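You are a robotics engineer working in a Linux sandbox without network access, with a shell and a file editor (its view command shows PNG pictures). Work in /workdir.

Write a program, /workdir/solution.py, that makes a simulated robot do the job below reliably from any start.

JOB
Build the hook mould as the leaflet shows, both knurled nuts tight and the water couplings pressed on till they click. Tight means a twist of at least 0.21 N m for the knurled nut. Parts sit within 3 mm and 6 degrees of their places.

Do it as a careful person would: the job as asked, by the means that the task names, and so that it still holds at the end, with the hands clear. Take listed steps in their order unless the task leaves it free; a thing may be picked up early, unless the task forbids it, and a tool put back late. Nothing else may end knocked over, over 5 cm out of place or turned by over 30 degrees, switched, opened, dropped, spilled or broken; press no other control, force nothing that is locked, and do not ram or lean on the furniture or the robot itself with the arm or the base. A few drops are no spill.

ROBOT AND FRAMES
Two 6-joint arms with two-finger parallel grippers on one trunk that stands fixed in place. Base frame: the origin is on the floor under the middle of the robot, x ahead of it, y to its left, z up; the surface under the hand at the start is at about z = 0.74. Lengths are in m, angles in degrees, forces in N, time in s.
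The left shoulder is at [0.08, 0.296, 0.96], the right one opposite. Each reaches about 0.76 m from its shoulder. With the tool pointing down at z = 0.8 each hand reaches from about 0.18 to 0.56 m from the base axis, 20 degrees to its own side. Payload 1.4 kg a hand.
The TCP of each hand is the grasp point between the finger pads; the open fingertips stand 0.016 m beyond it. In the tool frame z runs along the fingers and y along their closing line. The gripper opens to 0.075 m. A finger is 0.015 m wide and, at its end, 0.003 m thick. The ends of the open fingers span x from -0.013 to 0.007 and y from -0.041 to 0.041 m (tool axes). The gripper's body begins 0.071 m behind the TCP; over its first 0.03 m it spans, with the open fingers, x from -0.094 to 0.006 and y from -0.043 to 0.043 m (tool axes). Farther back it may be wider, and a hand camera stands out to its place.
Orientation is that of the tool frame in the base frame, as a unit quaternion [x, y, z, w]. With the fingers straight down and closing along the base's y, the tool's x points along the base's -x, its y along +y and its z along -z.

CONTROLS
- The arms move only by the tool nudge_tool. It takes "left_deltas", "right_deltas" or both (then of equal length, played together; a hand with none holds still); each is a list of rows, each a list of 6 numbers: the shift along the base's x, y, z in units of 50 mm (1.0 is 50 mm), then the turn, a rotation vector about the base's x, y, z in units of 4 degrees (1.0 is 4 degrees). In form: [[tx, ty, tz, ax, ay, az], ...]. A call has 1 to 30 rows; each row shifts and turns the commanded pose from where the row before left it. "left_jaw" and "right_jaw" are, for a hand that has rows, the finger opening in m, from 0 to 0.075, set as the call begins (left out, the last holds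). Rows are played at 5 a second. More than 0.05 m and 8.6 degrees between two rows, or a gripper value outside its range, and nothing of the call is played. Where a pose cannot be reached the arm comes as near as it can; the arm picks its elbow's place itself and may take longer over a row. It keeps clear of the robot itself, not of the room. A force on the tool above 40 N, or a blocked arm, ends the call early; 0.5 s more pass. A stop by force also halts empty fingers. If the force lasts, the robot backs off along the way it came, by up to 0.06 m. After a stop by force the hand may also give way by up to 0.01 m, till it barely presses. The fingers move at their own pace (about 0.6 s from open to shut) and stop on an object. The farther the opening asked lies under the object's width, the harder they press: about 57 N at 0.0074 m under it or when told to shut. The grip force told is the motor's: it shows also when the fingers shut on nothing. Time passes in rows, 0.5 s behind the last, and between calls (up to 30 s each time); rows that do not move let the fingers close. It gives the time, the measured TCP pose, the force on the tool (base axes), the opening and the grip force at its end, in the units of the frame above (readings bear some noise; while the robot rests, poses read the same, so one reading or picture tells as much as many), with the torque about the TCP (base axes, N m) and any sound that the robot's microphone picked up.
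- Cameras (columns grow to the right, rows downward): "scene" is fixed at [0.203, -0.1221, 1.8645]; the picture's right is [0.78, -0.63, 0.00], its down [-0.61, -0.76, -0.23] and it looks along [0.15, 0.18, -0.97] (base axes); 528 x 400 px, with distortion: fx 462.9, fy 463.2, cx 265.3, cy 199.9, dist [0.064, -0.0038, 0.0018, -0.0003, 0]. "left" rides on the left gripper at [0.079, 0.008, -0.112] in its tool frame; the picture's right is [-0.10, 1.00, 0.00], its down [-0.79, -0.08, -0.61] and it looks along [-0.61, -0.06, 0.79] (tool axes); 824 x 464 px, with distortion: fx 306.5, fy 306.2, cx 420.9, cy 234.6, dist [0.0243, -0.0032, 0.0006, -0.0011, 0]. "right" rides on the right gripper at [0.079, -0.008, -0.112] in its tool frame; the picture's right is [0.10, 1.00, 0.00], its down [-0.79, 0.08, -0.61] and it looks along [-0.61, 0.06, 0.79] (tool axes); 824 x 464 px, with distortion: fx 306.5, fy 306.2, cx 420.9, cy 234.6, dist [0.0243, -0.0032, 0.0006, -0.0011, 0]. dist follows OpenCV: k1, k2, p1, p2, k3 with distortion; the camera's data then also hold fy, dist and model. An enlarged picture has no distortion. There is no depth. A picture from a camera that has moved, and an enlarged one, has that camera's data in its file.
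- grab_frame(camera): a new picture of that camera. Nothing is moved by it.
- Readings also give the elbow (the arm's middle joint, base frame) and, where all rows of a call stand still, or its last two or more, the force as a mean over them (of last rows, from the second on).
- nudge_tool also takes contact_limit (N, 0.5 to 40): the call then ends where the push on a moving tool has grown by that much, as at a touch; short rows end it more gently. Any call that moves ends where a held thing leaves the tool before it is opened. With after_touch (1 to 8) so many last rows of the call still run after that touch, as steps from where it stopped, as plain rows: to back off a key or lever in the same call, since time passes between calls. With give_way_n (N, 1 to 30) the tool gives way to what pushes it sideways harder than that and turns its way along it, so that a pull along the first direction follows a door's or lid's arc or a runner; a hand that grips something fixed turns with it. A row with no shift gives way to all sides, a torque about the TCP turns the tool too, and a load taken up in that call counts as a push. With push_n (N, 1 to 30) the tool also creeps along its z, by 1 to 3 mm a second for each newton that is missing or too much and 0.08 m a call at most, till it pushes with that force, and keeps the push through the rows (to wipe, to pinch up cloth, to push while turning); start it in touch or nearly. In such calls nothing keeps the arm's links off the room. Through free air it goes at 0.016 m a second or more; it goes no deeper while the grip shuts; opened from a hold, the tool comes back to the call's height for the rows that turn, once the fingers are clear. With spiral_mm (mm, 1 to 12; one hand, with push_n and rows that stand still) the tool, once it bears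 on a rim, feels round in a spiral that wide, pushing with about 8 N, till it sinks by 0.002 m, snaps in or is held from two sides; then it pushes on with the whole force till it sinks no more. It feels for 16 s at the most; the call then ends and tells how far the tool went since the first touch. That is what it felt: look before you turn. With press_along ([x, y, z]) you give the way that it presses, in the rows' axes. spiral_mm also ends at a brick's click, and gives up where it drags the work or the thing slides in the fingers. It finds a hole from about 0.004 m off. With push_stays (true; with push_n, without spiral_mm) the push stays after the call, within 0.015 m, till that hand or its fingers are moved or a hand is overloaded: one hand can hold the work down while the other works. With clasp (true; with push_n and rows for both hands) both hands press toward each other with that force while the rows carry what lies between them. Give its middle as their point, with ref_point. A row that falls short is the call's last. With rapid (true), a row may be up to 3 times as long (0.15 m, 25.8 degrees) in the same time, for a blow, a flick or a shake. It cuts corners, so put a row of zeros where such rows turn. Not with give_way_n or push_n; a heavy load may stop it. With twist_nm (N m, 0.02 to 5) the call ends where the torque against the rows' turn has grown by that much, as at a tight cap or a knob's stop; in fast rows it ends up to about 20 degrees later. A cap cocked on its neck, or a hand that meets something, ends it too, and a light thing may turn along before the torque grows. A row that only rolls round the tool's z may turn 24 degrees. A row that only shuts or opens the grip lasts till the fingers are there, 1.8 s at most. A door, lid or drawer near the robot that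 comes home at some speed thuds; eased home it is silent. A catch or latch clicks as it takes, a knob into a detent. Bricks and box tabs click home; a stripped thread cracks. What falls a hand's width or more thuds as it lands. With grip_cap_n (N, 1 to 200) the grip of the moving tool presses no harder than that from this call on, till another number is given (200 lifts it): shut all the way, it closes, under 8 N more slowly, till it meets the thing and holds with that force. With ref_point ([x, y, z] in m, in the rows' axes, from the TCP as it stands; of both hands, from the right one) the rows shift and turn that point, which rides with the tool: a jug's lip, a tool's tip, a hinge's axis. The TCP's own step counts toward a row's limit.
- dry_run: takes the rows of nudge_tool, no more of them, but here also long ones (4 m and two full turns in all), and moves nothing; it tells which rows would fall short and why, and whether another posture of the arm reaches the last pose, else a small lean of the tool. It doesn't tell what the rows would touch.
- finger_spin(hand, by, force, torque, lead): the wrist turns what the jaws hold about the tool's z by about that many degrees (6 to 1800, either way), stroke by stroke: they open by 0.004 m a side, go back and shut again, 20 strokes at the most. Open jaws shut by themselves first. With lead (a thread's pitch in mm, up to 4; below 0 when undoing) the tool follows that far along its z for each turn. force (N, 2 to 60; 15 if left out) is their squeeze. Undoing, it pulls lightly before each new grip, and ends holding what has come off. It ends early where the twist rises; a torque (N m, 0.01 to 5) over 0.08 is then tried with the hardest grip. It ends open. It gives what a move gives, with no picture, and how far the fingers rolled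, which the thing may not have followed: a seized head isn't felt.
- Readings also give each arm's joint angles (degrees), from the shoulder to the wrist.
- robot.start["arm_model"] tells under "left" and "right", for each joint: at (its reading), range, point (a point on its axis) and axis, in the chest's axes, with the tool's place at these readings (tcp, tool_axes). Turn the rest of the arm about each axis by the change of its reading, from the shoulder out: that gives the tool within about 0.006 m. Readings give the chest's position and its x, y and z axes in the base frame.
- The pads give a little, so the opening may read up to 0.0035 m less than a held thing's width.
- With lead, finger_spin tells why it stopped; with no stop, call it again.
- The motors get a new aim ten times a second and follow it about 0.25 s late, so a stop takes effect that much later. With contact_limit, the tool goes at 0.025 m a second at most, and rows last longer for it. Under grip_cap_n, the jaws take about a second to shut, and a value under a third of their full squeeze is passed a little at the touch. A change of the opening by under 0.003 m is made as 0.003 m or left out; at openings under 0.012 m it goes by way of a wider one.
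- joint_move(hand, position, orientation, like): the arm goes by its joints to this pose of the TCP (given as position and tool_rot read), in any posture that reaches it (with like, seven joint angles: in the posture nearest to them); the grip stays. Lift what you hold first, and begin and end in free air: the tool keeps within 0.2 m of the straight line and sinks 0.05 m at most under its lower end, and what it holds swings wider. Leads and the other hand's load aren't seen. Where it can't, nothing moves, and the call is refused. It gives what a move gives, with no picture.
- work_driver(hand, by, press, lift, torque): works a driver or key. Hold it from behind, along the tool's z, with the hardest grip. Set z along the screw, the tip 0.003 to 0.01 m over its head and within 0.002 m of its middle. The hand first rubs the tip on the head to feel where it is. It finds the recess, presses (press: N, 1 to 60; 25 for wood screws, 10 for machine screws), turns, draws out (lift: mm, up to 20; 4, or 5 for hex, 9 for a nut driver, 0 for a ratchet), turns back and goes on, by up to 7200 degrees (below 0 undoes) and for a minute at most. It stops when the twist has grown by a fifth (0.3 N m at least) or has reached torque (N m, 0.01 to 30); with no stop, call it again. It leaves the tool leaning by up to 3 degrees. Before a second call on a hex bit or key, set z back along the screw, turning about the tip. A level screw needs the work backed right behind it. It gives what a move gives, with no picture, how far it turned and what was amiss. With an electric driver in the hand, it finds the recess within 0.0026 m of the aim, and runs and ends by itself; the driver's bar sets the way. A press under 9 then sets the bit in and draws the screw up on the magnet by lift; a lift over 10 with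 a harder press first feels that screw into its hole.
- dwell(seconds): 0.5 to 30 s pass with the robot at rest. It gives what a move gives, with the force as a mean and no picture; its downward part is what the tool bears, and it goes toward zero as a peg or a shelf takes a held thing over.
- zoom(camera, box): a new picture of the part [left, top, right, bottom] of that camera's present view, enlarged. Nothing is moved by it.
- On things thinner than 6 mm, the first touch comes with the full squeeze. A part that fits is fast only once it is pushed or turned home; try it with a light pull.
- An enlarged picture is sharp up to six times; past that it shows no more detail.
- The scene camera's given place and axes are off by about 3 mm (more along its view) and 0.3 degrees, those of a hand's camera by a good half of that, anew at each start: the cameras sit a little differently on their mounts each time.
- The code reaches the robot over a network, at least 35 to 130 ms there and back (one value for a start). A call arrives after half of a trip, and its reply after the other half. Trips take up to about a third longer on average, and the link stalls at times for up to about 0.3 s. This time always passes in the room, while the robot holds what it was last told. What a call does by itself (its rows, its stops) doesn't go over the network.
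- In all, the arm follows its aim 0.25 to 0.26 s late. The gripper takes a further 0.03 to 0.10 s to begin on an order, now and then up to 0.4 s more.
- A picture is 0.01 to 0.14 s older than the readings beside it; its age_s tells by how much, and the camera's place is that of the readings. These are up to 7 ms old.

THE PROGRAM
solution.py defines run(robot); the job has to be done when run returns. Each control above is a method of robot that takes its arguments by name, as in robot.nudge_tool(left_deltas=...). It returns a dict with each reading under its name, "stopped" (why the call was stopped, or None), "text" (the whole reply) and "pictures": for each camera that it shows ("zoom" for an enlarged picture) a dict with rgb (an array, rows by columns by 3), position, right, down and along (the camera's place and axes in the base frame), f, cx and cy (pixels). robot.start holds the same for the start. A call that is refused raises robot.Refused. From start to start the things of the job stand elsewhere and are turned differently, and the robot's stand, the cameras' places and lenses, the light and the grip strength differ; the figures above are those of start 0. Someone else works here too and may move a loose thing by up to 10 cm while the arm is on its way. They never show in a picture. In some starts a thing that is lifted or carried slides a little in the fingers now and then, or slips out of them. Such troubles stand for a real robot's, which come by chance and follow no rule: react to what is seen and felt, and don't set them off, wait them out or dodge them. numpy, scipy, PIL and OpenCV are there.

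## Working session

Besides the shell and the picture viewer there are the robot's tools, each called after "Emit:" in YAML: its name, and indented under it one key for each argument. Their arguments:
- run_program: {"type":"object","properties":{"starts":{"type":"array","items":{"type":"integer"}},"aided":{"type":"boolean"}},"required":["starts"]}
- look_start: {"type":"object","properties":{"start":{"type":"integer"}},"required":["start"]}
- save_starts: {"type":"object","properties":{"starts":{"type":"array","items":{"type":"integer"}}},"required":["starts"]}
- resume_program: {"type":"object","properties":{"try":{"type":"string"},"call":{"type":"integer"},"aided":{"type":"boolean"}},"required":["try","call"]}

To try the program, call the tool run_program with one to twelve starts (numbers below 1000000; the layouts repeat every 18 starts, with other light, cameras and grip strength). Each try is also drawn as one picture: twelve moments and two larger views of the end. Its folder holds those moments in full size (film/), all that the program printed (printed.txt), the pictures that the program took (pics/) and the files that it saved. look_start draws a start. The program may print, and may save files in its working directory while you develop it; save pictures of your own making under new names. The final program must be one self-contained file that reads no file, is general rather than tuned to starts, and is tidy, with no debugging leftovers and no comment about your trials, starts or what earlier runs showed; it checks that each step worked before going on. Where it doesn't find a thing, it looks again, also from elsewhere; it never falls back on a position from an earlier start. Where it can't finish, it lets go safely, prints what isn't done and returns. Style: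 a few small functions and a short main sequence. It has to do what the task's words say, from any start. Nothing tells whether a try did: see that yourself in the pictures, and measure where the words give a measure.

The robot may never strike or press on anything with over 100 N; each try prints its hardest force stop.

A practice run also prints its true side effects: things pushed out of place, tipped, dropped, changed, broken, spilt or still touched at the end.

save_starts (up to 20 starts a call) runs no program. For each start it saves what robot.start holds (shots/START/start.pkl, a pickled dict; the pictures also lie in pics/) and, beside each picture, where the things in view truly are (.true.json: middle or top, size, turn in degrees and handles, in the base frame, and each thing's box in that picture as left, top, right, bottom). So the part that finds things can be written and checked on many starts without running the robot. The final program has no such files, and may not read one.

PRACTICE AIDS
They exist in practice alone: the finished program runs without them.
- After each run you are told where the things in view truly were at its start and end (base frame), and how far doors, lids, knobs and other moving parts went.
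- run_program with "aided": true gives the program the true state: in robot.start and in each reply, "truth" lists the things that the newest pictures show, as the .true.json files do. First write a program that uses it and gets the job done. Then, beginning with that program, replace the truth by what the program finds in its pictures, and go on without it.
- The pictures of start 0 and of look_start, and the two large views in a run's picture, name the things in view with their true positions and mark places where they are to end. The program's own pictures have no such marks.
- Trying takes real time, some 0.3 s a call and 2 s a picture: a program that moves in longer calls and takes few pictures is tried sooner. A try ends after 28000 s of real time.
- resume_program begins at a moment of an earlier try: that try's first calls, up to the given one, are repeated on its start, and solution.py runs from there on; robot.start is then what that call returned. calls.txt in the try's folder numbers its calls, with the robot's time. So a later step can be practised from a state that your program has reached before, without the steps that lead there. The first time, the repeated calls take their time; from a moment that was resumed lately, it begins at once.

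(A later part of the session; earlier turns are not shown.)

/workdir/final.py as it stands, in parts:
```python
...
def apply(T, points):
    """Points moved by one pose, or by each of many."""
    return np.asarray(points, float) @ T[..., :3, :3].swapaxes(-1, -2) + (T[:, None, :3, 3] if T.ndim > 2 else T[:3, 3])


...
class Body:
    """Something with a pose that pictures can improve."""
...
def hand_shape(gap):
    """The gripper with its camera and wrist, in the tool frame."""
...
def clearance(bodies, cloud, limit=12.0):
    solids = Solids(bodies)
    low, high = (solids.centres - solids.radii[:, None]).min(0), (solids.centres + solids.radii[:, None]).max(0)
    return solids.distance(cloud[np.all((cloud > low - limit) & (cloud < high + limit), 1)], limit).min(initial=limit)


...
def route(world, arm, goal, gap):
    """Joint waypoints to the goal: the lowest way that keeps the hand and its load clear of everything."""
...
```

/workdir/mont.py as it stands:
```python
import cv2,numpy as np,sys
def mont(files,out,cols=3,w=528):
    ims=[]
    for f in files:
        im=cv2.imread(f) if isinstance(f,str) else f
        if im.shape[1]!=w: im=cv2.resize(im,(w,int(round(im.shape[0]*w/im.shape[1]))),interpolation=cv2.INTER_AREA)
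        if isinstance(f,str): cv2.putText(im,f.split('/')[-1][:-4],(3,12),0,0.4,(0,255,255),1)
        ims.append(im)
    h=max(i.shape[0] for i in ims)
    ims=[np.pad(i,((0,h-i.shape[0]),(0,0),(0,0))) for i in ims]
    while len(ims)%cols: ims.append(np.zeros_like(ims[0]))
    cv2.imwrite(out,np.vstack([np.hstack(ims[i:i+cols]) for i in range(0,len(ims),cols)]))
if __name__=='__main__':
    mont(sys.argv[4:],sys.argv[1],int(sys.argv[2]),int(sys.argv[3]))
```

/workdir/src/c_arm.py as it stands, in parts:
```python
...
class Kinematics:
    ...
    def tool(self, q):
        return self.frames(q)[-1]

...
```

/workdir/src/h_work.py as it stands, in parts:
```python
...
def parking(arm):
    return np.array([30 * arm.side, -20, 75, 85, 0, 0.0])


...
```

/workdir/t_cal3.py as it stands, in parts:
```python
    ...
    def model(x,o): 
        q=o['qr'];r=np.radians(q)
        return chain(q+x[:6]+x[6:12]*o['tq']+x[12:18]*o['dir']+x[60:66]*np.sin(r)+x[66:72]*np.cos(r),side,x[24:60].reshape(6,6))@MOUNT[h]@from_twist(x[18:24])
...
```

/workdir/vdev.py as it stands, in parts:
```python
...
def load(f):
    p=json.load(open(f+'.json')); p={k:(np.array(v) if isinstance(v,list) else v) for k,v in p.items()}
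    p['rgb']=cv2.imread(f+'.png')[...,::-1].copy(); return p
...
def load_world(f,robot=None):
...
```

```bash
cd /workdir; cat src/h_work.py; cat harness.py plain.py build.py
```

```text
# ---------------------------------------------------------------- handling parts

def travel(world, arm, T, jaw=None):
    """Go to a pose (or to joint angles) round all obstacles, once the other arm is out of the way."""
    for other in world.arms:
        if other is not arm and norm(other.aim - parking(other)) > 1:
            other.play(route(world, other, parking(other), other.gap))
    if np.abs(arm.aim - arm.q).max() > (6 if arm.held else 2):
        arm.aim = arm.q
    path = route(world, arm, arm.model.joints(T) if T.ndim == 2 else T, max(arm.gap, jaw or 0))
    arm.play([q + (arm.aim - arm.q) * bool(arm.held) for q in path], jaw=jaw)


def parking(arm):
    return np.array([30 * arm.side, -20, 75, 85, 0, 0.0])


def miss(arm, T):
    """How far the fingers, or the ends of what they hold, are off sideways, and how far too high."""
    span = min(arm.held.shape.high[:2].max(), 106) * (TURNS[arm.held.kind] > 0) if arm.held else 10
    point = (arm.grip if arm.held else PAD)[:3, 3]
    shift = apply(arm.pose, point) - apply(T, point)
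    return norm(shift[:2]) + span * np.radians(abs(heading(arm.pose @ inv(T)))), shift[2]


def settle(arm, T, tolerance, tries=7):
    """Work the soft arm onto a pose."""
    goal = arm.model.joints(T)
    for _ in range(tries):
        aside, above = miss(arm, T)
        if aside < tolerance and abs(above) < tolerance + 0.5:
            break
        arm.play([arm.aim + (goal - arm.q) * (1 if norm(goal - arm.q) > 1.5 else 0.8)], step=15)


def glance(world, arm):
    view = arm.look()
    view.good = world.update(view)
    return view


def survey(world, arm, attempt):
    """Look over the arm's side of the table, each attempt from slightly different places."""
    views = []
    for x, y, yaw in ((250, 90, 0), (250, 370, 0), (380, 390, 0), (430, 420, -90), (430, 220, -90), (360, 110, 0)):
        arm.play([arm.model.joints(flat(x + 10 * attempt, (y - 35 * attempt) * arm.side, 980, yaw * arm.side) @ DOWN)], jaw=0)
        views.append(arm.look())
    arm.play([parking(arm)])
    return world.calibrate([views[i] for i in (5, 1, 2, 0, 4, 3)])


def pick(world, move):
    arm, body = move.arm, move.body
    planned, gap = body.pose, move.width + 11
    travel(world, arm, raised(planned @ move.grasp, HOVER), jaw=gap)
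    body.sigma = max(body.sigma, 2.5)
    view = glance(world, arm)
    if not world.confirm(view, body):
        world.search(view)
        raise Trouble(f"the {body.kind} is not where it was")
    for height, tolerance in ((18, 1.5), (0, 0.9)):
        if not TURNS[body.kind] and lean(body.stance) < 1:
            body.pose = pose(body.pose[:3, 3], planned[:3, :3])
        settle(arm, raised(body.pose @ move.grasp, height), tolerance)
        if height:
            view = glance(world, arm)
            if (body.share or 0) < 0.35:
                world.confirm(view, body)
                raise Trouble(f"the {body.kind} is no longer there")
    if miss(arm, body.pose @ move.grasp)[0] > 4 or miss(arm, body.pose @ move.grasp)[1] > 5:
        raise Trouble(f"the fingers do not get round the {body.kind}")
    arm.jaw(0, GRIP.get(body.kind, 200))
    if not 0.25 * move.width < arm.gap < move.width + 2.5:
        raise Trouble(f"the fingers missed the {body.kind}")
    arm.model.loosen(0.1)
    body.sigma = 2
    view = arm.look()
    world.update(view, hints=[Hint(body, (9, 0.3, 9, 9, 9, 9), inv(move.grasp), view.hand, move.grasp @ PAD)])
    world.loose.remove(body)
    arm.held, arm.grip, arm.fit_share = body, inv(view.hand.pose) @ body.pose, body.share or 0.6
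    arm.unloaded = arm.model.errors.copy(), arm.model.doubt.copy()
    arm.model.loosen(0.03 + body.shape.high[0] / 600)


def let_go(world, arm, gap, rise):
    """Open the fingers without a jerk and draw them straight up."""
    arm.play([arm.q], step=15)
    if arm.held:
        arm.held, (arm.model.errors, arm.model.doubt) = None, arm.unloaded
    arm.jaw(gap)
    T = arm.pose
    arm.play([arm.model.joints(raised(T, h)) for h in np.linspace(0, rise, 5)[1:]], step=15)


def lower(arm, T, top, bottom):
    """Let the held part down from `top` to `bottom` above its place. Gives the height at which it stays."""
    height = top
    while height > bottom:
        height = max(height - (3 if top - height < 8 else 8), bottom)
        arm.play([arm.aim + arm.model.joints(raised(T, height)) - arm.q], step=10)
        NOTE("   lower", height, miss(arm, T))  #D
        if miss(arm, T)[1] > height + 4:
            break
    return miss(arm, T)[1]


def bear(arm, T, loads, step=25):
    """Lean on what is touched, over the pose T, with one load (force and torque in base axes) after another."""
    q = arm.model.joints(raised(T, miss(arm, T)[1]))
    give = leverage(q, arm.grip[:3, 3] if arm.held else (0, 0, 16)) / STIFFNESS[:, None]
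    arm.play([q + arm.sag + give @ load for load in np.reshape(loads, (-1, 6))], step)
    return miss(arm, T)


def circling(arm, side, down):
    """Loads that press down while they push round in a circle and twist to and fro."""
    twist = side * 0.07 * bool(arm.held and TURNS[arm.held.kind])
    return [(side * np.cos(a), side * np.sin(a), -down, 0, 0, twist * np.sin(2.5 * a)) for a in np.arange(17) * np.pi / 4]


def rub(arm, T):
    """Rub the held part round on what stops it, ever harder, till it sinks or slides too far."""
    start = bear(arm, T, (0, 0, -2.5, 0, 0, 0))[1]
    for side in (0.8, 1.1, 1.4, 1.8, 2.3, 3, 4):
        aside, height = bear(arm, T, circling(arm, side, 2.5))
        NOTE("   rub", side, aside, height)  #D
        if height < start - 2 or aside > 4 + side:
            break
    return bear(arm, T, (0, 0, -2.5, 0, 0, 0))[1] < start - 2


def clicked(arm):
    return "snap" in arm.heard or "click" in arm.heard


def press(arm, T, force):
    """Press the held part home, ever harder, till it clicks or the force is reached."""
    for down in np.linspace(0, force, 4 + (force > 20))[1:]:
        bear(arm, T, circling(arm, 1.5, down))
        NOTE("   press", down, miss(arm, T), arm.heard)  #D
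        if clicked(arm):
            break
    return bear(arm, T, (0, 0, 0, 0, 0, 0))[1]


def line_up(world, arm, target, height, tolerance):
    """Bring the held part over its place, by sight."""
    for above in (height + 8, height, height):
        settle(arm, raised(target() @ inv(arm.grip), above), tolerance + (above - height) / 8)
        glance(world, arm)
        NOTE("   lined", above, miss(arm, target() @ inv(arm.grip)))  #D
        if above == height and miss(arm, target() @ inv(arm.grip))[0] < tolerance:
            break
    settle(arm, raised(target() @ inv(arm.grip), height), tolerance)
    arm.sag = arm.aim - arm.q


def put_in(world, move, seat):
    arm, body = move.arm, move.body
    tolerance = PLAY.get(body.kind, 0.9)

    def target():
        return seat.nearest(move.goal)

    settle(arm, raised(arm.pose, 25), 3)
    side = target() @ inv(arm.grip) @ pose((0, 45 * (body.shape.high[0] > 50), 0))
    travel(world, arm, raised(side, seat.entry + 18))
    glance(world, arm)
    for attempt in range(4):
        line_up(world, arm, target, seat.entry + 2.5, tolerance)
        T, arm.heard = target() @ inv(arm.grip), ""
        height = lower(arm, T, seat.entry + 2.5, -4)
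        snug = SNUG.get(body.kind, 1)
        while height > snug and rub(arm, T):
            height = lower(arm, T, miss(arm, T)[1], -4)
        if height < snug + 2.5:
            height = press(arm, T, PRESS.get(body.kind, 6))
        NOTE("   ended", height)  #D
        if clicked(arm) if body.kind == "coupling" else height < seat.lift + (5.8 if body.shape.high[0] > 50 else 3.2):
            break
        arm.play([arm.model.joints(raised(T, seat.entry + 8)) + arm.sag], step=10)
    else:
        raise Trouble(f"the {body.kind} does not go in")
    body.pose, world.built[body] = arm.pose @ arm.grip, seat
    body.pose = raised(seat.nearest(body.pose), seat.lift)
    let_go(world, arm, move.width + 7, 45)
    inspect(world, arm, body)


def twist(arm, path, size):
    """Turn the gripped nut along a path, `size` waypoints at a time. Gives how far it went and the last torque."""
    for k in range(size, len(path) + size - 1, size):
        try:
            arm.play(path[k - size + 1:k + 1], step=26)
        except Trouble:
            return k, 0
        torque = STIFFNESS[5] * (arm.aim - arm.sag - arm.q)[5]
        NOTE("   stroke", k, "gap", arm.gap, torque, arm.aim - arm.sag - arm.q, np.array(arm.reply[arm.name + "_moment"]))  #D
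        if torque > TIGHT:
            break
    return k, torque


def screw(world, nut, till=None):
    """Turn a nut down to `till` mm above its seat, or till it is tight. Tells whether it already was."""
    (arm, hands), seat = stroke(world, nut), world.built[nut]
    travel(world, arm, raised(pose(nut.pose[:3, 3]) @ hands[0], 25), jaw=44)
    for count in range(16):
        nut.sigma = 1.5
        if glance(world, arm).good and (nut.share or 0) > 0.4:
            seat.lift = max((inv(seat.nearest(nut.pose)) @ nut.pose)[2, 3], 0)
        nut.pose, nut.sigma = raised(pose(nut.pose[:3, 3] * (1, 1, 0)), seat.nearest(nut.pose)[2, 3] + seat.lift), 0.5
        NOTE("   nut", count, seat.lift)  #D
        if till and seat.lift < till:
            return let_go(world, arm, 44, 30)
        poses = [raised(nut.pose @ H, max(-seat.lift, -k / 30)) for k, H in enumerate(hands)]
        settle(arm, poses[0], 1.5)
        arm.sag = arm.aim - arm.q
        path = [arm.model.joints(T) + arm.sag for T in poses]
        arm.jaw(0)
        k, torque = twist(arm, path, len(path) - 1 if seat.lift > 2.3 else 2)
        if torque > TIGHT and seat.lift < 2.3:
            let_go(world, arm, 44, 30)
            return count == 0 and k <= 4
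        arm.play([arm.q + arm.sag], step=15)
        arm.jaw(44)
        arm.play(path[:k][::-1], step=26)
        seat.lift = max(seat.lift - k / 30, 0)
    raise Trouble("a nut does not get tight")


def tighten(world):
    """Bring both nuts near the cover, which one alone would tip; then tighten them in turn till both stay tight."""
    nuts, turns = [b for b in world.built if b.kind == "nut"], 0
    for _ in range(12):
        try:
            if screw(world, nuts[turns % 2], 2.3 if turns < 2 else None) and turns > 2:
                return True
            turns += 1
        except Trouble as trouble:
            print(trouble)
            clear_hands(world)
    return False


def inspect(world, arm, body):
    """Check that a built-in part has gone right down; a plate is looked at from the side."""
    seat = world.built[body]
    for again in (body.shape.high[0] > 50, True):
        if again:
            arm, T = lookout(world, body.pose[:3, 3], 210, heading(world.base.pose))
            travel(world, arm, T, jaw=70)
        body.sigma = 1.5
        glance(world, arm)
        body.sigma = 0.2
        NOTE("   seated", body.share, seat.rise(body), to_twist(inv(seat.nearest(body.pose)) @ body.pose))  #D
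        if seat.rise(body) < 2.5 and (body.share or 0) > 0.45:
            return True
    return False


def put_down(world, move):
    arm, body = move.arm, move.body
    T = move.goal @ inv(arm.grip)
    if move.drags:
        arm.play([arm.model.joints(P @ inv(arm.grip)) for P in between(body.pose, move.goal, 12)], step=10)
    else:
        settle(arm, raised(arm.pose, 25), 3)
        travel(world, arm, raised(T, 25))
        glance(world, arm)
        settle(arm, raised(T, 6), 2)
        lower(arm, T, 6, -12)
    body.pose, body.stance, body.sigma = arm.pose @ arm.grip, move.stance, 3
    body.pose = body.footing() @ body.stance
    world.loose.append(body)
    world.fallen.add(body.kind)
    let_go(world, arm, move.width + 9, 45)
    glance(world, arm)


def clear_hands(world):
    """Open the fingers of the hand at work and lift it."""
    for arm in [a for a in world.arms if norm(a.aim - parking(a)) > 1] * 3:
        try:
            return let_go(world, arm, max(arm.gap + 10, 30), 30)
        except Trouble as trouble:
            print(trouble)


def recover(world, move, slipped):
    """Leave the hand empty and clear of everything after a step has failed."""
    arm, body = move.arm, move.body
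    if not slipped:
        world.failures.append((arm, move.origin[0] @ move.grasp))
    if arm.held and not slipped and arm.gap > 0.25 * move.width:
        (move.goal, move.stance), move.drags = move.origin, False
        try:
            return put_down(world, move)
        except Trouble as trouble:
            print(trouble)
    if arm.held:
        world.fallen.add(body.kind)
        world.lost_at[body.kind] = (arm.pose @ arm.grip)[:3, 3]
    clear_hands(world)


def hunt(world, kind):
    """Look for a missing part: round the place where it was last, then all over the table."""
    grid = np.array([(x, y, TABLE) for x in (270, 430, 590) for y in range(-525, 526, 150)])
    last = np.r_[world.lost_at.get(kind, world.base.pose[:3, 3])[:2], TABLE]
    around = [last + (70 * k * np.cos(a), 70 * k * np.sin(a), 0) for k, a in zip((0, 0, 1, 1, 1, 1), np.arange(6) * np.pi / 2)]
    for point in [*around, *grid[np.argsort(norm(grid - last))]]:
        arm, T = lookout(world, point, RANDOM.uniform(220, 280))
        if arm:
            travel(world, arm, T, jaw=70)
            view = glance(world, arm)
            if view.good:
                world.search(view)
        if any(b.kind == kind for b in world.loose):
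            return
    world.fallen.add(kind)
    raise Trouble(f"no {kind} was found")


TIGHT = 0.35  # N m at the wrist, of which its friction takes less than 0.1
GRIP = {"spring": 20}
PRESS = {"nut": 3, "insert": 20, "runner bar": 15, "spring": 3, "bush": 15, "ring": 15, "coupling": 30}
SNUG = {"insert": 4.7, "runner bar": 4.7, "spring": 4.7, "bush": 8.3, "ring": 4.7, "coupling": 6.5, "nut": 10.5}
PLAY = {"insert": 0.8, "runner bar": 0.6, "bush": 0.6, "ring": 0.8}
STEPS = (  # part, the part that carries it, its places on that, height above them of the first touch
    ("spacer", "base", [flat(k * POST, 0, 16) for k in (-1, 1)], 82),
    ("ejector plate", "base", [flat(0, 0, 16)], 30),
    ("spring", "base", [flat(k * GUIDE, 0, 26) for k in (-1, 1)], 18),
    ("pocket plate", "base", [flat(0, 0, 46)], 52),
    ("insert", "pocket plate", [flat(x, 0, 10, 180 * (x < 0)) for x in POCKETS], 15),
    ("runner bar", "pocket plate", [flat(0, 0, 10)], 6),
    ("cover plate", "base", [flat(0, 0, 72)], 26),
    ("nut", "base", [flat(k * POST, 0, 84) for k in (-1, 1)], 14),
    ("bush", "cover plate", [flat(0, 0, 0.5)], 11.5),
    ("ring", "bush", [flat(0, 0, 11.5)], 18.5),
    ("coupling", "cover plate", [flat(k * NIPPLE, 0, 12) for k in (-1, 1)], 10),
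)


def open_seats(world, kind, carrier, places, entry):
    anchor = next(b for b in world.bodies() if b.kind == carrier)
    taken = [seat.place for seat in world.built.values()]
    return [Seat(kind, anchor, place, entry) for place in places if not any(place is t for t in taken)]


def choose(world, seats):
    goals = [T for seat in seats for T in seat.poses()]
    bodies = [b for b in world.loose if b.kind == seats[0].kind]
    move = min((Planner(world, b, goals, seats[0].entry + 20).best() for b in bodies), key=lambda m: m.cost)
    if not np.isfinite(move.cost):
        raise Trouble(f"there is no way to take the {move.body.kind}")
    return move, min(seats, key=lambda s: norm((s.poses()[0] - move.goal)[:3, 3]))


def build(world, step):
    kind = step[0]
    for _ in range(4 * len(step[2]) + 6):
        seats, move = open_seats(world, *step), None
        if not seats:
            return True
        MARK(world, kind)  #D
        try:
            if not any(b.kind == kind for b in world.loose):
                hunt(world, kind)
            move, seat = choose(world, seats)
            PLAN(world, move)  #D
            pick(world, move)
            put_in(world, move, seat) if move.stance is None else put_down(world, move)
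            world.failures.clear()
        except Trouble as trouble:
            print(trouble)
            if move:
                recover(world, move, "left the tool" in str(trouble))
    return False


def assemble(world):
    """Do the leaflet's steps in their order. Gives what is left undone."""
    undone = []
    for k, step in enumerate(STEPS):
        if step[0] == STOP: return MARK(world, STOP)  #D
        if not build(world, step):
            return undone + [f"the {later[0]}" for later in STEPS[k:]]
        if step[0] == "nut" and not tighten(world):
            undone.append("tightening the nuts")
    return undone


def withdraw(world):
    for arm in world.arms:
        try:
            arm.play(route(world, arm, parking(arm), arm.gap) if world.base else [parking(arm)])
        except Trouble as trouble:
            print(trouble)


def run(robot):
    world = World([Arm(robot, name) for name in ("left", "right")])
    withdraw(world)
    if all(any(survey(world, arm, attempt) for attempt in range(4)) for arm in world.arms):
        undone = assemble(world)
    else:
        undone = ["everything, as the mould base was not found"]
    withdraw(world)
    print("Not done: " + ", ".join(undone) if undone else "The mould is built.")
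from vdev import *
import vdev
class Counted:
    def __init__(s,robot): s.robot,s.n,s.start,s.Refused,s.time,s.truth=robot,0,robot.start,robot.Refused,0,[]
    def __getattr__(s,name):
        def call(**k):
            r=getattr(s.robot,name)(**k);s.n+=1
            s.time=r.get('time_s',s.time)
            if r.get('truth') is not None and name=='grab_frame': s.truth=r['truth']
            if 'heard' in r['text']: log('keys',[k for k in r if not k.startswith(('left','right'))],r.get('heard'))
            if r.get('stopped') or 'short' in r['text'] or 'heard' in r['text'] or name not in('nudge_tool','grab_frame'): log('  !',name,r.get('stopped'),brief(r['text']))
            return r
        return call
def brief(t): return ' | '.join(l for l in t.split('\n') if not l.startswith(('left_','right_','chest','time_s','stop','left joints','right joints')))[:300]
def fmt(x): return f'{x:.2f}' if isinstance(x,float) else '('+' '.join(f'{v:.1f}' for v in x)+')' if isinstance(x,(tuple,np.ndarray)) else str(x)
def log(*a): print(R.n,*map(fmt,a),file=LOG,flush=True)
def true_pose(w,b):
    T=R.truth['things'] if isinstance(R.truth,dict) else R.truth
    if not T: return ''
    base=[t for t in T if t['name']=='mould base'];B=getattr(w,'tb',None)
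    if base: B=w.tb=flat(base[0]['centre'][0]*1e3,base[0]['centre'][1]*1e3,TABLE,base[0]['yaw'])
    if B is None: return ''
    G=min((w.base.pose@flat(0,0,0,a)@inv(B) for a in (0,180)),key=lambda G:abs(heading(G)))
    c=apply(b.pose,(0,0,{'cover plate':22,'ejector plate':55,'bush':30}.get(b.kind,b.shape.high[2])/2));L=[(apply(G,np.array(t['centre'])*1e3)-c,t) for t in T if NAMES.get(t['name'])==b.kind]
    if not L: return ''
    d,t=min(L,key=lambda x:norm(x[0]));return 'true'+fmt(np.r_[d,(t['yaw']+heading(G)-heading(b.pose)+90)%180-90 if TURNS[b.kind] else 0,t['tilt']-lean(b.pose)])
def seen(w,view,bodies,res,share):
    b=view.arm.held or getattr(w,'focus',None);a=view.arm
    log('  look',a.name[0],f'{share:.2f}/{sum(res.seen.values()):.0f}','hand',to_twist(inv(a.model.tool(view.q))@view.hand.pose),*([b.kind,f'{res.share[b]:.2f}/{res.seen[b]:.0f}',true_pose(w,b)] if b in bodies else []),*[f'{x.kind}:{res.share[x]:.2f}' for x in bodies if res.share[x]<0.45 and res.seen[x]>10])
    VIEWS.append(dict(n=R.n,arm=a.name,q=view.q,gap=a.gap,mount=a.mount,hand=view.hand.pose,held=a.held and bodies.index(a.held),bodies=[(x.kind,x.pose,x.stance) for x in bodies],file=getattr(view,'file',None)))
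    cv2.imwrite(f'ov/{R.n:04d}.jpg',draw(view,bodies,[view.hand],2))
def mark(w,k):
    save_world(w,f'w_{R.n}.pkl');log('MARK',k,f't={R.time:.0f} cpu={time.process_time():.0f}')
def plan(w,m):
    w.focus=m.body;H=m.body.pose@m.grasp
    log('PLAN',m.arm.name,m.body.kind,m.body.pose[:2,3],'cost',float(m.cost),'w',m.width,'tilt',round(180-lean(H)),'to',m.goal[:2,3],f'stage {lean(m.body.stance):.0f}>{lean(m.stance):.0f}' if m.stance is not None else '', 'tilt',round(180-lean(m.goal@m.grasp)))
def call(a):
    FT.append((R.n,a.name,a.aim.copy(),a.q.copy(),a.reply[a.name+'_ft_force'],a.reply[a.name+'_moment'],a.held and a.held.kind))
    if np.abs(a.aim-a.q).max()>5: log('  lag',a.aim-a.q,a.q)
FT=[];VIEWS=[]
_look=Arm.look
def look(a,*k):
    v=_look(a,*k);v.file=max(glob.glob('pics/*.png'),key=lambda f:int(os.path.basename(f).split('_')[0]));return v
Arm.look=look
def go(robot,main=None):
    global R,LOG
    R=Counted(robot);LOG=open('log.txt','w');os.makedirs('ov',exist_ok=True)
    vdev.NOTE,vdev.SEEN,vdev.MARK,vdev.PLAN,vdev.CALL=log,seen,mark,plan,call
    vdev.print=lambda *a:(log('PRINT',*a),print(R.n,*a))
    try:
        if robot.start.get('time_s',1)>0:
            f=open('/workdir/tmp/resume.txt').read().strip()
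            R.n=int(f[:-4].split('_')[-1]);log('resume',f);w=load_world('/workdir/'+f,R)
            (main or vdev.assemble)(w)
        else: vdev.run(R)
    finally: pickle.dump(FT,open('ft.pkl','wb'));pickle.dump(VIEWS,open('views.pkl','wb'));log('END cpu',time.process_time())
import sys
sys.path.insert(0,'/workdir')
import harness,vdev
def run(robot): harness.go(robot)
import glob,re,sys
s='\n\n'.join(open(f).read().strip('\n')+'\n' for f in sorted(glob.glob('/workdir/src/*.py')))
s=''.join(l for l in s.splitlines(True) if not l.rstrip().endswith('#D'))
open('/workdir/'+(sys.argv[1] if len(sys.argv)>1 else 'solution.py'),'w').write(s)
print(len(s.splitlines()),'lines; longest',max(map(len,s.splitlines())))
```

```bash
cd /workdir; cat lg.py st.py sh.py; grep -n "PRINT\|PLAN" runs/038_start25/log.txt | cut -c1-150 | tail -60; tail -25 runs/038_start25/log.txt | cut -c1-220; head -c 600 runs/038_start25/calls.txt; ls runs/038_start25 | grep -v "^w_"
```

```text
import sys,glob,re
# lg.py run [from [to]] [-v]: condensed log
a=[x for x in sys.argv[1:] if x[0]!='-'];d=sorted(glob.glob(f'runs/*{a[0]}'))[-1];lo,hi=(list(map(int,a[1:]))+[0,99999][len(a)-1:])
prev=None
for l in open(d+'/log.txt'):
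    n=int(l.split()[0]) if l.split()[0].isdigit() else lo
    if not lo<=n<=hi: continue
    if '-v' not in sys.argv:
        if re.match(r'\d+ +(lower|lined|lag|feel|press)',l): continue
        m=re.match(r'\d+ +look . ([\d.]+)/\d+ hand \([^)]*\)(?: [a-z ]+ ([\d.]+)/)?',l)
        if m and float(m[1])>0.55 and float(m[2] or 1)>0.55 and '-l' not in sys.argv: continue
    print(re.sub(' +',' ',l.rstrip())[:230])
import sys,glob,re
# st.py run: one block per start
for d in sorted(glob.glob(f'runs/{sys.argv[1]}_*'),key=lambda d:int(d.split('start')[1])):
    L=open(d+'/log.txt').read().split('\n');marks=[l for l in L if ' MARK ' in l];s=int(d.split('start')[1])
    print('==',d[5:],'L%d'%(s%18),marks[-1] if marks else '',L[-2][:40],'rubs',sum(' rub ' in l for l in L),'short',sum('short by' in l for l in L),'stage',sum('stage' in l for l in L));kind=''
    n=0
    for l in L:
        if ' MARK ' in l: kind=l.split('MARK ')[1].split(' t=')[0]
        m=re.match(r'\d+ +seated (\S+) (\S+)',l);e=re.match(r'\d+ +ended (\S+)',l)
        if 'PRINT' in l or (m and (m[1]=='None' or float(m[1])<0.45 or float(m[2])>2.5)) or (e and float(e[1])>3.5):
            n+=1
            if n<=int((sys.argv+[8])[2]): print('  ',kind,'|',re.sub(' +',' ',l).replace('PRINT ','').replace('; the commanded pose is now the measured one','').replace(' (the readings are from after the stop)','')[:130])
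import sys,glob,pickle,cv2
from mont import mont
# sh.py run n1 n2 .. [-r raw] [-f full] : overlays of the looks nearest to these calls
a=[x for x in sys.argv[1:] if x[0]!='-'];d=sorted(glob.glob(f'runs/*{a[0]}'))[-1];V=pickle.load(open(d+'/views.pkl','rb'));ims=[]
for n in a[1:]:
    v=min(V,key=lambda v:abs(v['n']-int(n.rstrip('r'))))
    im=cv2.resize(cv2.imread(d+'/'+v['file']),None,fx=2,fy=2,interpolation=cv2.INTER_CUBIC) if n[-1]=='r' or '-r' in sys.argv else cv2.imread(f"{d}/ov/{v['n']:04d}.jpg")
    im=im if '-f' in sys.argv else im[120:680,440:1240].copy();cv2.putText(im,str(v['n']),(8,28),0,1,(0,255,255),2);ims.append(im)
mont(ims,'tmp/z.png',2 if len(ims)<5 else 3,750 if len(ims)<5 else 560)
14:28 PLAN left spacer (322.5 391.3) cost 0.33 w 30 tilt 10 to (470.9 91.9)  tilt 10
47:69 PLAN right spacer (447.4 -203.9) cost 0.53 w 30 tilt 10 to (436.9 -117.4)  tilt 10
79:110 PLAN left ejector plate (537.0 233.4) cost 0.49 w 50 tilt 10 to (453.9 -12.8)  tilt 10
105:152 PLAN right spring (330.9 -310.3) cost 0.76 w 15.60 tilt 0 to (446.0 -61.1)  tilt 0
129:189 PLAN left spring (632.6 160.5) cost 2.87 w 15.60 tilt 20 to (461.8 35.6)  tilt 20
160:228 PLAN left pocket plate (494.6 478.2) cost 0.61 w 56 tilt 10 to (453.9 -12.8)  tilt 10
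190:271 PLAN left insert (362.2 62.9) cost 0.46 w 48 tilt 0 to (464.8 54.9)  tilt 0
218:310 PLAN left insert (392.9 218.4) cost 0.61 w 48 tilt 10 to (449.6 -41.0)  tilt 10
242:343 PLAN right insert (296.6 -102.4) cost 0.93 w 48 tilt 10 to (443.0 -81.1)  tilt 10
267:378 PLAN left insert (555.5 37.3) cost 4.86 w 48 tilt 20 to (322.1 135.4) stage 0>0 tilt 20
282:405 PLAN left insert (321.9 135.5) cost 0.73 w 48 tilt 0 to (458.9 15.7)  tilt 0
308:439 PLAN right runner bar (638.6 -122.9) cost 8.96 w 14 tilt 40 to (357.0 -66.7) stage 0>0 tilt 40
320:468 PLAN left runner bar (368.1 -60.3) cost 1.43 w 48 tilt 10 to (454.1 -13.1)  tilt 10
343:501 PLAN right cover plate (608.7 -278.2) cost 14.26 w 7.20 tilt 30 to (547.2 -276.9) stage 0>0 tilt 30
349:516 PLAN right cover plate (555.9 -279.5) cost 1.73 w 56.00 tilt 20 to (453.9 -12.8)  tilt 20
351:518 PRINT the cover plate is not where it was
353:521 PLAN right cover plate (572.2 -273.5) cost 13.42 w 7.20 tilt 20 to (558.2 -258.8) stage 0>0 tilt 20
359:539 PLAN right cover plate (562.2 -268.7) cost 5.84 w 56.00 tilt 20 to (453.9 -12.8)  tilt 20
384:578 PLAN right nut (474.3 -330.9) cost 0.37 w 29.40 tilt 0 to (436.9 -117.4)  tilt 0
407:610 PLAN left nut (657.6 377.8) cost 2.95 w 29.40 tilt 30 to (470.9 91.9)  tilt 30
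557:878 PLAN right bush (287.2 -249.4) cost 1.33 w 22 tilt 20 to (454.5 -13.7)  tilt 20
560:882 PRINT the bush is no longer there
564:889 PLAN right bush (567.4 -90.4) cost 2.95 w 22 tilt 30 to (454.4 -12.5)  tilt 30
566:891 PRINT the bush is not where it was
599:971 PRINT no bush was found
610:993 PLAN right bush (298.2 -370.1) cost 6.93 w 22.00 tilt 40 to (340.2 -86.3) stage 90>0 tilt 50
612:996 PRINT the bush is not where it was
617:1005 PLAN right bush (298.8 -371.2) cost 7.33 w 22.00 tilt 50 to (302.5 -107.5) stage 90>0 tilt 40
619:1007 PRINT the bush is not where it was
621:1010 PLAN right bush (295.3 -330.9) cost 9.42 w 22.00 tilt 0 to (305.8 -349.7) stage 90>90 tilt 0
633:1033 PLAN right bush (306.1 -349.5) cost 6.90 w 22.00 tilt 40 to (298.3 -96.4) stage 90>0 tilt 50
645:1059 PLAN left bush (304.4 -86.0) cost 0.40 w 22 tilt 0 to (454.6 -12.9)  tilt 0
676:1105 PLAN right ring (353.2 -448.2) cost 1.30 w 46 tilt 20 to (453.7 -12.2)  tilt 17
703:1146 PLAN left coupling (457.9 161.4) cost 6.16 w 18.00 tilt 40 to (496.5 174.5) stage 90>0 tilt 50
715:1174 PLAN left coupling (506.9 171.2) cost 0.12 w 18 tilt 0 to (463.7 44.2)  tilt 0
746:1206 PLAN left coupling (683.4 216.3) cost 7.12 w 18.00 tilt 50 to (524.0 170.2) stage 90>0 tilt 40
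756:1225 PLAN left coupling (528.2 170.8) cost 0.85 w 18 tilt 0 to (444.4 -70.7)  tilt 0
788:1276 PRINT stopped in row 4 (left hand): the force on the tool passed its limit at 40 N (the readings are from after the stop); the commanded pose
789:1277 PRINT The mould is built.
1251   look l 0.78/646 hand (-1.4 -0.3 0.4 -0.1 -0.0 -0.1) coupling 0.61/62 true(18.6 113.5 -10.2 0.0 0.8)
1251    lined 12.50 (0.8 10.4)
1257    lower 9.50 (0.2 9.7)
1258    lower 6.50 (0.7 9.0)
1259    lower 3.50 (0.4 7.9)
1261    rub 0.80 2.15 7.41
1262    rub 1.10 1.83 6.73
1263    rub 1.40 2.48 6.51
1264    rub 1.80 2.74 7.03
1265    rub 2.30 2.64 6.87
1266    rub 3 3.43 5.75
1267   lag (0.8 0.3 0.9 -5.4 -3.9 -1.3) (-39.1 55.7 51.6 68.0 -1.4 -105.5)
1267    rub 4 3.79 5.89
1269    press 7.50 (2.5 4.0) 
1270 keys ['stopped', 'text', 'time_s', 'chest position', 'chest axes', 'heard', 'truth', 'pictures'] snap
1270   ! nudge_tool None heard: snap
1270   lag (0.4 4.4 3.3 1.3 -5.6 -0.1) (-39.3 56.2 52.5 67.4 -1.7 -105.5)
1270    press 15.00 (3.3 -2.8) snap
1271    ended 0.29
1275   look l 0.80/663 hand (0.5 0.6 -1.4 0.0 0.3 0.2) coupling 0.73/59 true(18.6 114.3 -0.8 0.0 -0.8)
1275    seated 0.73 1.09 (-0.1 -0.0 0.9 0.7 0.4 -0.0)
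1276   ! nudge_tool stopped in row 4 (left hand): the force on the tool passed its limit at 40 N (the readings are from after the stop); the commanded pose is now the measured one 
1276 PRINT stopped in row 4 (left hand): the force on the tool passed its limit at 40 N (the readings are from after the stop); the commanded pose is now the measured one
1277 PRINT The mould is built.
1277 END cpu 163.88
1 1.9 s nudge_tool
2 4.0 s nudge_tool
3 6.8 s nudge_tool
4 6.9 s grab_frame
5 9.3 s nudge_tool
6 9.4 s grab_frame
7 11.0 s nudge_tool
8 11.0 s grab_frame
9 13.8 s nudge_tool
10 13.9 s grab_frame
11 15.7 s nudge_tool
12 15.8 s grab_frame
13 18.6 s nudge_tool
14 18.6 s grab_frame
15 21.7 s nudge_tool
16 32.5 s nudge_tool
17 32.6 s grab_frame
18 35.0 s nudge_tool
19 35.0 s grab_frame
20 36.6 s nudge_tool
21 36.7 s grab_frame
22 39.5 s nudge_tool
23 39.6 s grab_frame
24 41.4 s nudge_tool
25 41.4 s grab_frame
26 44.3 s nudge_tool
27 44.4 s grab_frame
28 47.4 s nudge_tool
29 54.9 s nudge_tool
30 54.calls.txt
film
film.png
ft.pkl
log.txt
ov
pics
printed.txt
solution.py
views.pkl
```

```bash
cd /workdir; python lg.py 038_start25 876 900 -v; python sh.py 038_start25 880 882 891 996 1007 1275; python - <<'E'
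import pickle,numpy as np
np.set_printoptions(precision=1,suppress=True,linewidth=150)
for f in pickle.load(open('runs/038_start25/ft.pkl','rb'))[-6:]: print(f)
E
tail -5 runs/038_start25/calls.txt
```

```text
878 MARK bush t=1353 cpu=95
878 PLAN right bush (287.2 -249.4) cost 1.33 w 22 tilt 20 to (454.5 -13.7) tilt 20
880 look r 0.58/196 hand (1.4 0.4 -0.5 -0.2 0.1 -0.4) bush 0.70/61 true(1.9 1.2 0.0 0.0 0.0) pocket plate:0.45
882 look r 0.29/131 hand (0.7 -0.2 0.0 -0.0 0.1 0.1) bush 0.05/69 true(11.1 -96.2 -4.0 0.0 90.0) bush:0.05
882 PRINT the bush is no longer there
885 MARK bush t=1364 cpu=96
887 look r 0.69/331 hand (0.1 -0.1 -0.0 -0.0 -0.1 0.0)
889 look r 0.68/465 hand (-0.1 0.1 0.8 -0.0 0.2 0.4)
889 PLAN right bush (567.4 -90.4) cost 2.95 w 22 tilt 30 to (454.4 -12.5) tilt 30
891 look r 0.48/270 hand (-0.5 -0.1 -0.7 0.2 -0.1 0.3) bush 0.02/65 true(-268.5 -255.6 -4.0 0.0 90.0) bush:0.02
891 PRINT the bush is not where it was
894 MARK bush t=1376 cpu=97
896 look r 0.65/598 hand (-1.0 0.3 0.2 -0.0 -0.1 -0.1) coupling:0.13
898 look r 0.69/560 hand (-0.1 0.1 0.1 -0.0 0.0 -0.0)
900 look r 0.70/906 hand (1.0 -0.7 0.3 0.1 0.2 0.1)
(1270, 'left', array([ -39. ,   60.7,   55.8,   68.7,   -7.3, -105.6]), array([ -39.3,   56.2,   52.5,   67.4,   -1.7, -105.5]), [-0.1, -3.3, 13.7], [-0.06, 0.18, 0.0], 'coupling')
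(1271, 'left', array([ -39.4,   55.5,   54.2,   66.1,   -0.4, -105.5]), array([ -39.4,   55.9,   52.6,   67.1,   -0.8, -105.3]), [-3.9, 3.2, 1.0], [0.02, -0.02, 0.0], 'coupling')
(1272, 'left', array([ -39.4,   55.9,   52.6,   67.1,   -0.8, -105.3]), array([ -39.3,   56. ,   52.3,   67.3,   -0.7, -105.3]), [-0.8, 0.4, -0.6], [0.0, 0.04, 0.01], 'coupling')
(1273, 'left', array([ -39.4,   55.9,   52.6,   67.1,   -0.8, -105.3]), array([ -39.3,   56.2,   51.7,   67.4,   -0.8, -105.3]), [-1.3, 0.8, -0.4], [-0.02, -0.02, 0.03], None)
(1274, 'left', array([ -39.3,   56.6,   40.7,   78. ,   -0.8, -105.3]), array([ -39.3,   57.1,   39.5,   78.2,   -0.7, -105.1]), [-3.7, 2.9, -0.4], [-0.05, 0.01, 0.02], None)
(1277, 'right', array([-30., -20.,  75.,  85.,   0.,   0.]), array([-29.3, -19.5,  74.3,  85.1,   0.3,   1.2]), [0.4, -0.2, 1.8], [0.05, 0.02, 0.01], None)
1273 2013.7 s nudge_tool
1274 2015.3 s nudge_tool
1275 2015.3 s grab_frame
1276 2017.5 s nudge_tool
1277 2019.8 s nudge_tool
```

View /workdir/tmp/z.png

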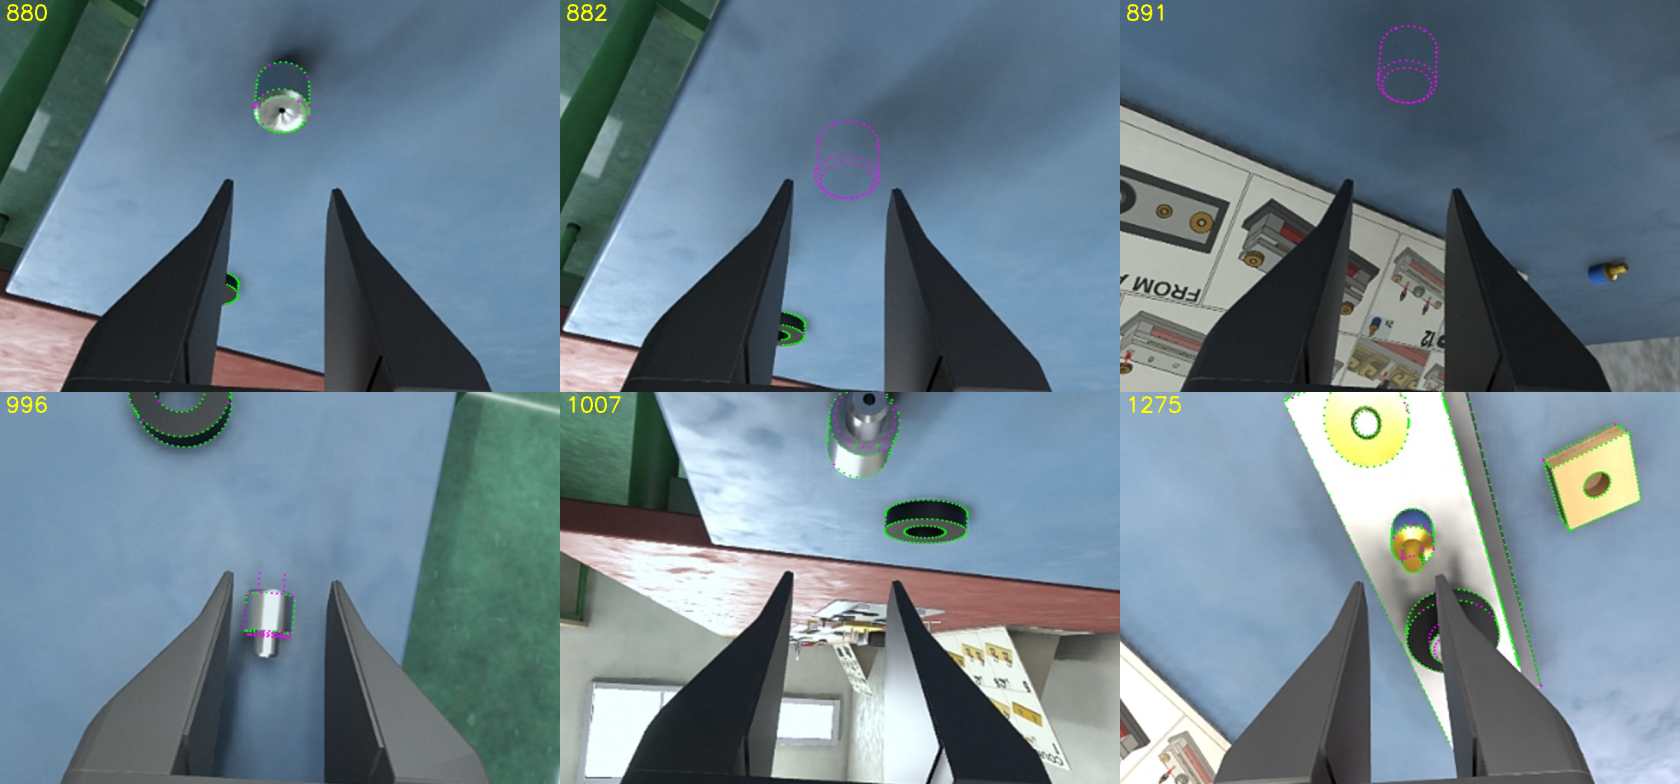

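```bash
cd /workdir; cat vdev.py; cat > t_route.py <<'E'
from vdev import *
import sys
np.set_printoptions(precision=1,suppress=True,linewidth=150)
class Rb:
    start=pickle.load(open('shots/0/start.pkl','rb'))
def world_at(run,n):
    d='runs/'+run;V=pickle.load(open(d+'/views.pkl','rb'));v=min(V,key=lambda v:abs(v['n']-n))
    m=max(k for k in (int(f.split('_')[-1][:-4]) for f in glob.glob(d+'/w_*.pkl')) if k<=n)
    w=load_world(f'{d}/w_{m}.pkl',Rb);F=[f for f in pickle.load(open(d+'/ft.pkl','rb')) if f[0]<=n]
    for a in w.arms:
        f=[f for f in F if f[1]==a.name][-1];a.aim,a.q=f[2],f[3]
    a=[a for a in w.arms if a.name==v['arm']][0];a.gap=v['gap']
    return w,a,v
if __name__=='__main__':
    w,a,v=world_at('038_start25',1275)
    print([(k,p[:3,3].round()) for k,p,s in v['bodies']])
    P=route(w,a,parking(a),a.gap);print(a.q,*P,sep='\n')
    cloud=w.cloud()
    for p,q in zip([a.q]+P,P):
        for x in np.linspace(p,q,12):
            T=a.model.tool(x);print(x,apply(T,(0,0,16)),round(clearance([Body('hand',T,shape=hand_shape(25))],cloud,40.0),1))
E
python t_route.py; grep -i -A3 "stopped\|hardest" runs/038_start25/printed.txt | tail -5; ls runs/038_start25/film
```

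```text
import os
os.environ['OMP_NUM_THREADS']=os.environ['OPENBLAS_NUM_THREADS']='1'
import sys,json,pickle,glob,time,copy
STOP=None
def FOUND(*a): pass
def SEEN(*a): pass
def CALL(*a): pass
def NOTE(*a): pass
def MARK(*a): pass
def PLAN(*a): pass
for _f in sorted(glob.glob('/workdir/src/*.py')): exec(compile(open(_f).read(),_f,'exec'))
from mont import mont
np.set_printoptions(precision=2,suppress=True,linewidth=200)
NAMES={'water coupling':'coupling','mould base':'base','spacer block':'spacer','return spring':'spring','ejector plate':'ejector plate','pocket plate':'pocket plate','cavity insert':'insert','runner bar':'runner bar','cover plate':'cover plate','sprue bush':'bush','locating ring':'ring','knurled nut':'nut'}
def truth(i):
    return [Body(NAMES[t['name']],flat(t['centre'][0]*1e3,t['centre'][1]*1e3,TABLE,t['yaw'])) for t in json.load(open(f'/workdir/shots/{i%18}/pics/000_scene.true.json'))['things']]
def load(f):
    p=json.load(open(f+'.json')); p={k:(np.array(v) if isinstance(v,list) else v) for k,v in p.items()}
    p['rgb']=cv2.imread(f+'.png')[...,::-1].copy(); return p
def draw(view,bodies,others=(),s=2,box=None):
    im=cv2.resize(view.rgb[...,::-1],None,fx=s,fy=s,interpolation=cv2.INTER_CUBIC)
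    e=Edges(view,bodies,Solids([*bodies,*others]))
    if len(e.uv):
        sure=e.search(2).match(0.8)[2]
        for u,k in zip(e.uv,sure): cv2.circle(im,tuple(np.round(((u+.5)*s-.5)*8).astype(int)),8 if s>1 else 5,(0,255,0) if k>0.5 else (255,0,255),-1,cv2.LINE_AA,3)
    if box is not None: im=im[box[1]*s:box[3]*s,box[0]*s:box[2]*s]
    return im
PAL=np.array([(120,90,60),(200,200,200),(0,200,255),(0,0,255),(255,0,0),(0,0,0)],np.uint8)
def survey_log(d):
    L=pickle.load(open(d+'/log.pkl','rb'));F=sorted(glob.glob(d+'/pics/*t.png'))[2:]
    for l,f in zip(L,F): l['pic']['rgb']=cv2.imread(f)[...,::-1].copy()
    return L
def fake_arm(name):
    a=Arm.__new__(Arm);a.name=name;a.side=1 if name=='left' else -1;a.model=Kinematics(a.side);a.mount=from_twist(MOUNTS[name]);a.held=a.grip=None;return a
def survey_views(d):
    arms={n:fake_arm(n) for n in ('left','right')};V=[]
    for a in arms.values():
        a.q=parking(a);a.gap=74.9;a.find_mount(View(load(d+'/pics/000_'+a.name),a))
    for l in survey_log(d):
        a=arms[l['hand']];a.q=l['q'];a.gap=l['gap'];V.append(View(l['pic'],a))
    return arms,V
import io
class _P(pickle.Pickler):
    def persistent_id(self,o):
        if isinstance(o,Shape): return next((k for k,v in SHAPES.items() if v is o),'hand')
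        if type(o).__name__ in('Counted','Robot'): return 'robot'
        if isinstance(o,dict) and 'stopped' in o: return 'reply'
        if isinstance(o,np.ndarray) and o.shape==(4,4):
            for i,s in enumerate(STEPS):
                for j,p in enumerate(s[2]):
                    if p is o: return f'place {i} {j}'
def save_world(w,f): _P(open(f,'wb')).dump(w)
def load_world(f,robot=None):
    u=pickle.Unpickler(open(f,'rb'))
    u.persistent_load=lambda k: robot if k=='robot' else (robot and robot.start) if k=='reply' else STEPS[int(k.split()[1])][2][int(k.split()[2])] if k.startswith('place') else SHAPES.get(k)
    w=u.load()
    w.__dict__.setdefault('failures',[]);w.__dict__.setdefault('fallen',set());w.__dict__.setdefault('lost_at',{})
    for b in w.loose:
        s=min(STANCES[b.kind],key=lambda s:np.abs(s-b.stance)[:3,:3].max());b.stance=s
    for a in w.arms: a.fit_share=0.6;a.heard=''
    for b,s in w.built.items(): b.sigma=min(b.sigma,0.2);s.__dict__.setdefault('lift',0)
    return w
[('base', array([454., -13., 740.])), ('spacer', array([471.,  92., 756.])), ('spacer', array([ 437., -116.,  756.])), ('ejector plate', array([454., -13., 756.])), ('spring', array([446., -61., 766.])), ('spring', array([461.,  35., 766.])), ('pocket plate', array([454., -13., 786.])), ('insert', array([465.,  56., 796.])), ('insert', array([449., -41., 796.])), ('insert', array([443., -81., 796.])), ('insert', array([458.,  16., 796.])), ('runner bar', array([454., -12., 796.])), ('cover plate', array([454., -13., 812.])), ('nut', array([ 437., -117.,  824.])), ('nut', array([471.,  92., 825.])), ('bush', array([454., -13., 813.])), ('ring', array([454., -13., 824.])), ('coupling', array([463.,  44., 825.])), ('coupling', array([445., -70., 825.])), ('wooden block', array([357.,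 -17., 740.]))]
[ -39.3   57.1   39.5   78.2   -0.7 -105.1]
[ -39.3   73.1   28.    86.    -0.7 -105.1]
[ 30. -20.  75.  85.  -0.   0.]
[ 30. -20.  75.  85.   0.   0.]
[ -39.3   57.1   39.5   78.2   -0.7 -105.1] [448.7 -72.1 876.2] 40.0
[ -39.3   58.6   38.5   78.9   -0.7 -105.1] [447.8 -71.3 868.5] 30.5
[ -39.3   60.    37.4   79.6   -0.7 -105.1] [446.8 -70.4 860.8] 25.4
[ -39.3   61.5   36.4   80.3   -0.7 -105.1] [445.7 -69.4 853.1] 20.8
[ -39.3   62.9   35.3   81.    -0.7 -105.1] [444.5 -68.3 845.4] 12.9
[ -39.3   64.4   34.3   81.7   -0.7 -105.1] [443.2 -67.  837.7] 5.9
[ -39.3   65.8   33.2   82.4   -0.7 -105.1] [441.7 -65.7 830. ] 4.4
[ -39.3   67.3   32.2   83.2   -0.7 -105.1] [440.1 -64.2 822.4] -1.7
[ -39.3   68.7   31.1   83.9   -0.7 -105.1] [438.4 -62.6 814.8] -1.9
[ -39.3   70.2   30.1   84.6   -0.7 -105.1] [436.6 -61.  807.2] -2.4
[ -39.3   71.6   29.    85.3   -0.7 -105.1] [434.6 -59.2 799.7] -3.7
[ -39.3   73.1   28.    86.    -0.7 -105.1] [432.6 -57.3 792.2] -5.4
[ -39.3   73.1   28.    86.    -0.7 -105.1] [432.6 -57.3 792.2] -5.4
[-33.   64.6  32.3  85.9  -0.7 -95.5] [465.4 -17.5 846.1] 6.0
[-26.7  56.2  36.5  85.8  -0.6 -86. ] [488.3  29.7 897.8] 40.0
[-20.4  47.7  40.8  85.7  -0.5 -76.4] [500.4  81.5 946.3] 40.0
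[-14.1  39.2  45.1  85.6  -0.5 -66.9] [501.3 135.3 991. ] 40.0
[ -7.8  30.8  49.4  85.5  -0.4 -57.3] [ 491.4  188.6 1031.2] 40.0
[ -1.5  22.3  53.6  85.5  -0.3 -47.8] [ 471.4  239.  1066.5] 40.0
[  4.8  13.8  57.9  85.4  -0.3 -38.2] [ 442.9  284.5 1096.7] 40.0
[ 11.1   5.4  62.2  85.3  -0.2 -28.7] [ 407.5  323.5 1121.5] 40.0
[ 17.4  -3.1  66.5  85.2  -0.1 -19.1] [ 367.3  355.  1141. ] 40.0
[ 23.7 -11.5  70.7  85.1  -0.1  -9.6] [ 324.1  378.5 1155.4] 40.0
[ 30. -20.  75.  85.  -0.   0.] [ 280.2  393.8 1165. ] 40.0
[ 30. -20.  75.  85.  -0.   0.] [ 280.2  393.8 1165. ] 40.0
[ 30. -20.  75.  85.  -0.   0.] [ 280.2  393.8 1165. ] 40.0
[ 30. -20.  75.  85.  -0.   0.] [ 280.2  393.8 1165. ] 40.0
[ 30. -20.  75.  85.  -0.   0.] [ 280.2  393.8 1165. ] 40.0
[ 30. -20.  75.  85.  -0.   0.] [ 280.2  393.8 1165. ] 40.0
[ 30. -20.  75.  85.  -0.   0.] [ 280.2  393.8 1165. ] 40.0
[ 30. -20.  75.  85.  -0.   0.] [ 280.2  393.8 1165. ] 40.0
[ 30. -20.  75.  85.  -0.   0.] [ 280.2  393.8 1165. ] 40.0
[ 30. -20.  75.  85.  -0.   0.] [ 280.2  393.8 1165. ] 40.0
[ 30. -20.  75.  85.  -0.   0.] [ 280.2  393.8 1165. ] 40.0
[ 30. -20.  75.  85.  -0.   0.] [ 280.2  393.8 1165. ] 40.0
[ 30. -20.  75.  85.   0.   0.] [ 280.2  393.8 1165. ] 40.0
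1276 stopped in row 4 (left hand): the force on the tool passed its limit at 40 N (the readings are from after the stop); the commanded pose is now the measured one
1277 The mould is built.
00_0s.png
01_61s.png
02_117s.png
03_188s.png
04_300s.png
05_461s.png
06_714s.png
07_883s.png
08_1093s.png
09_1348s.png
10_1662s.png
11_2020s.png
```

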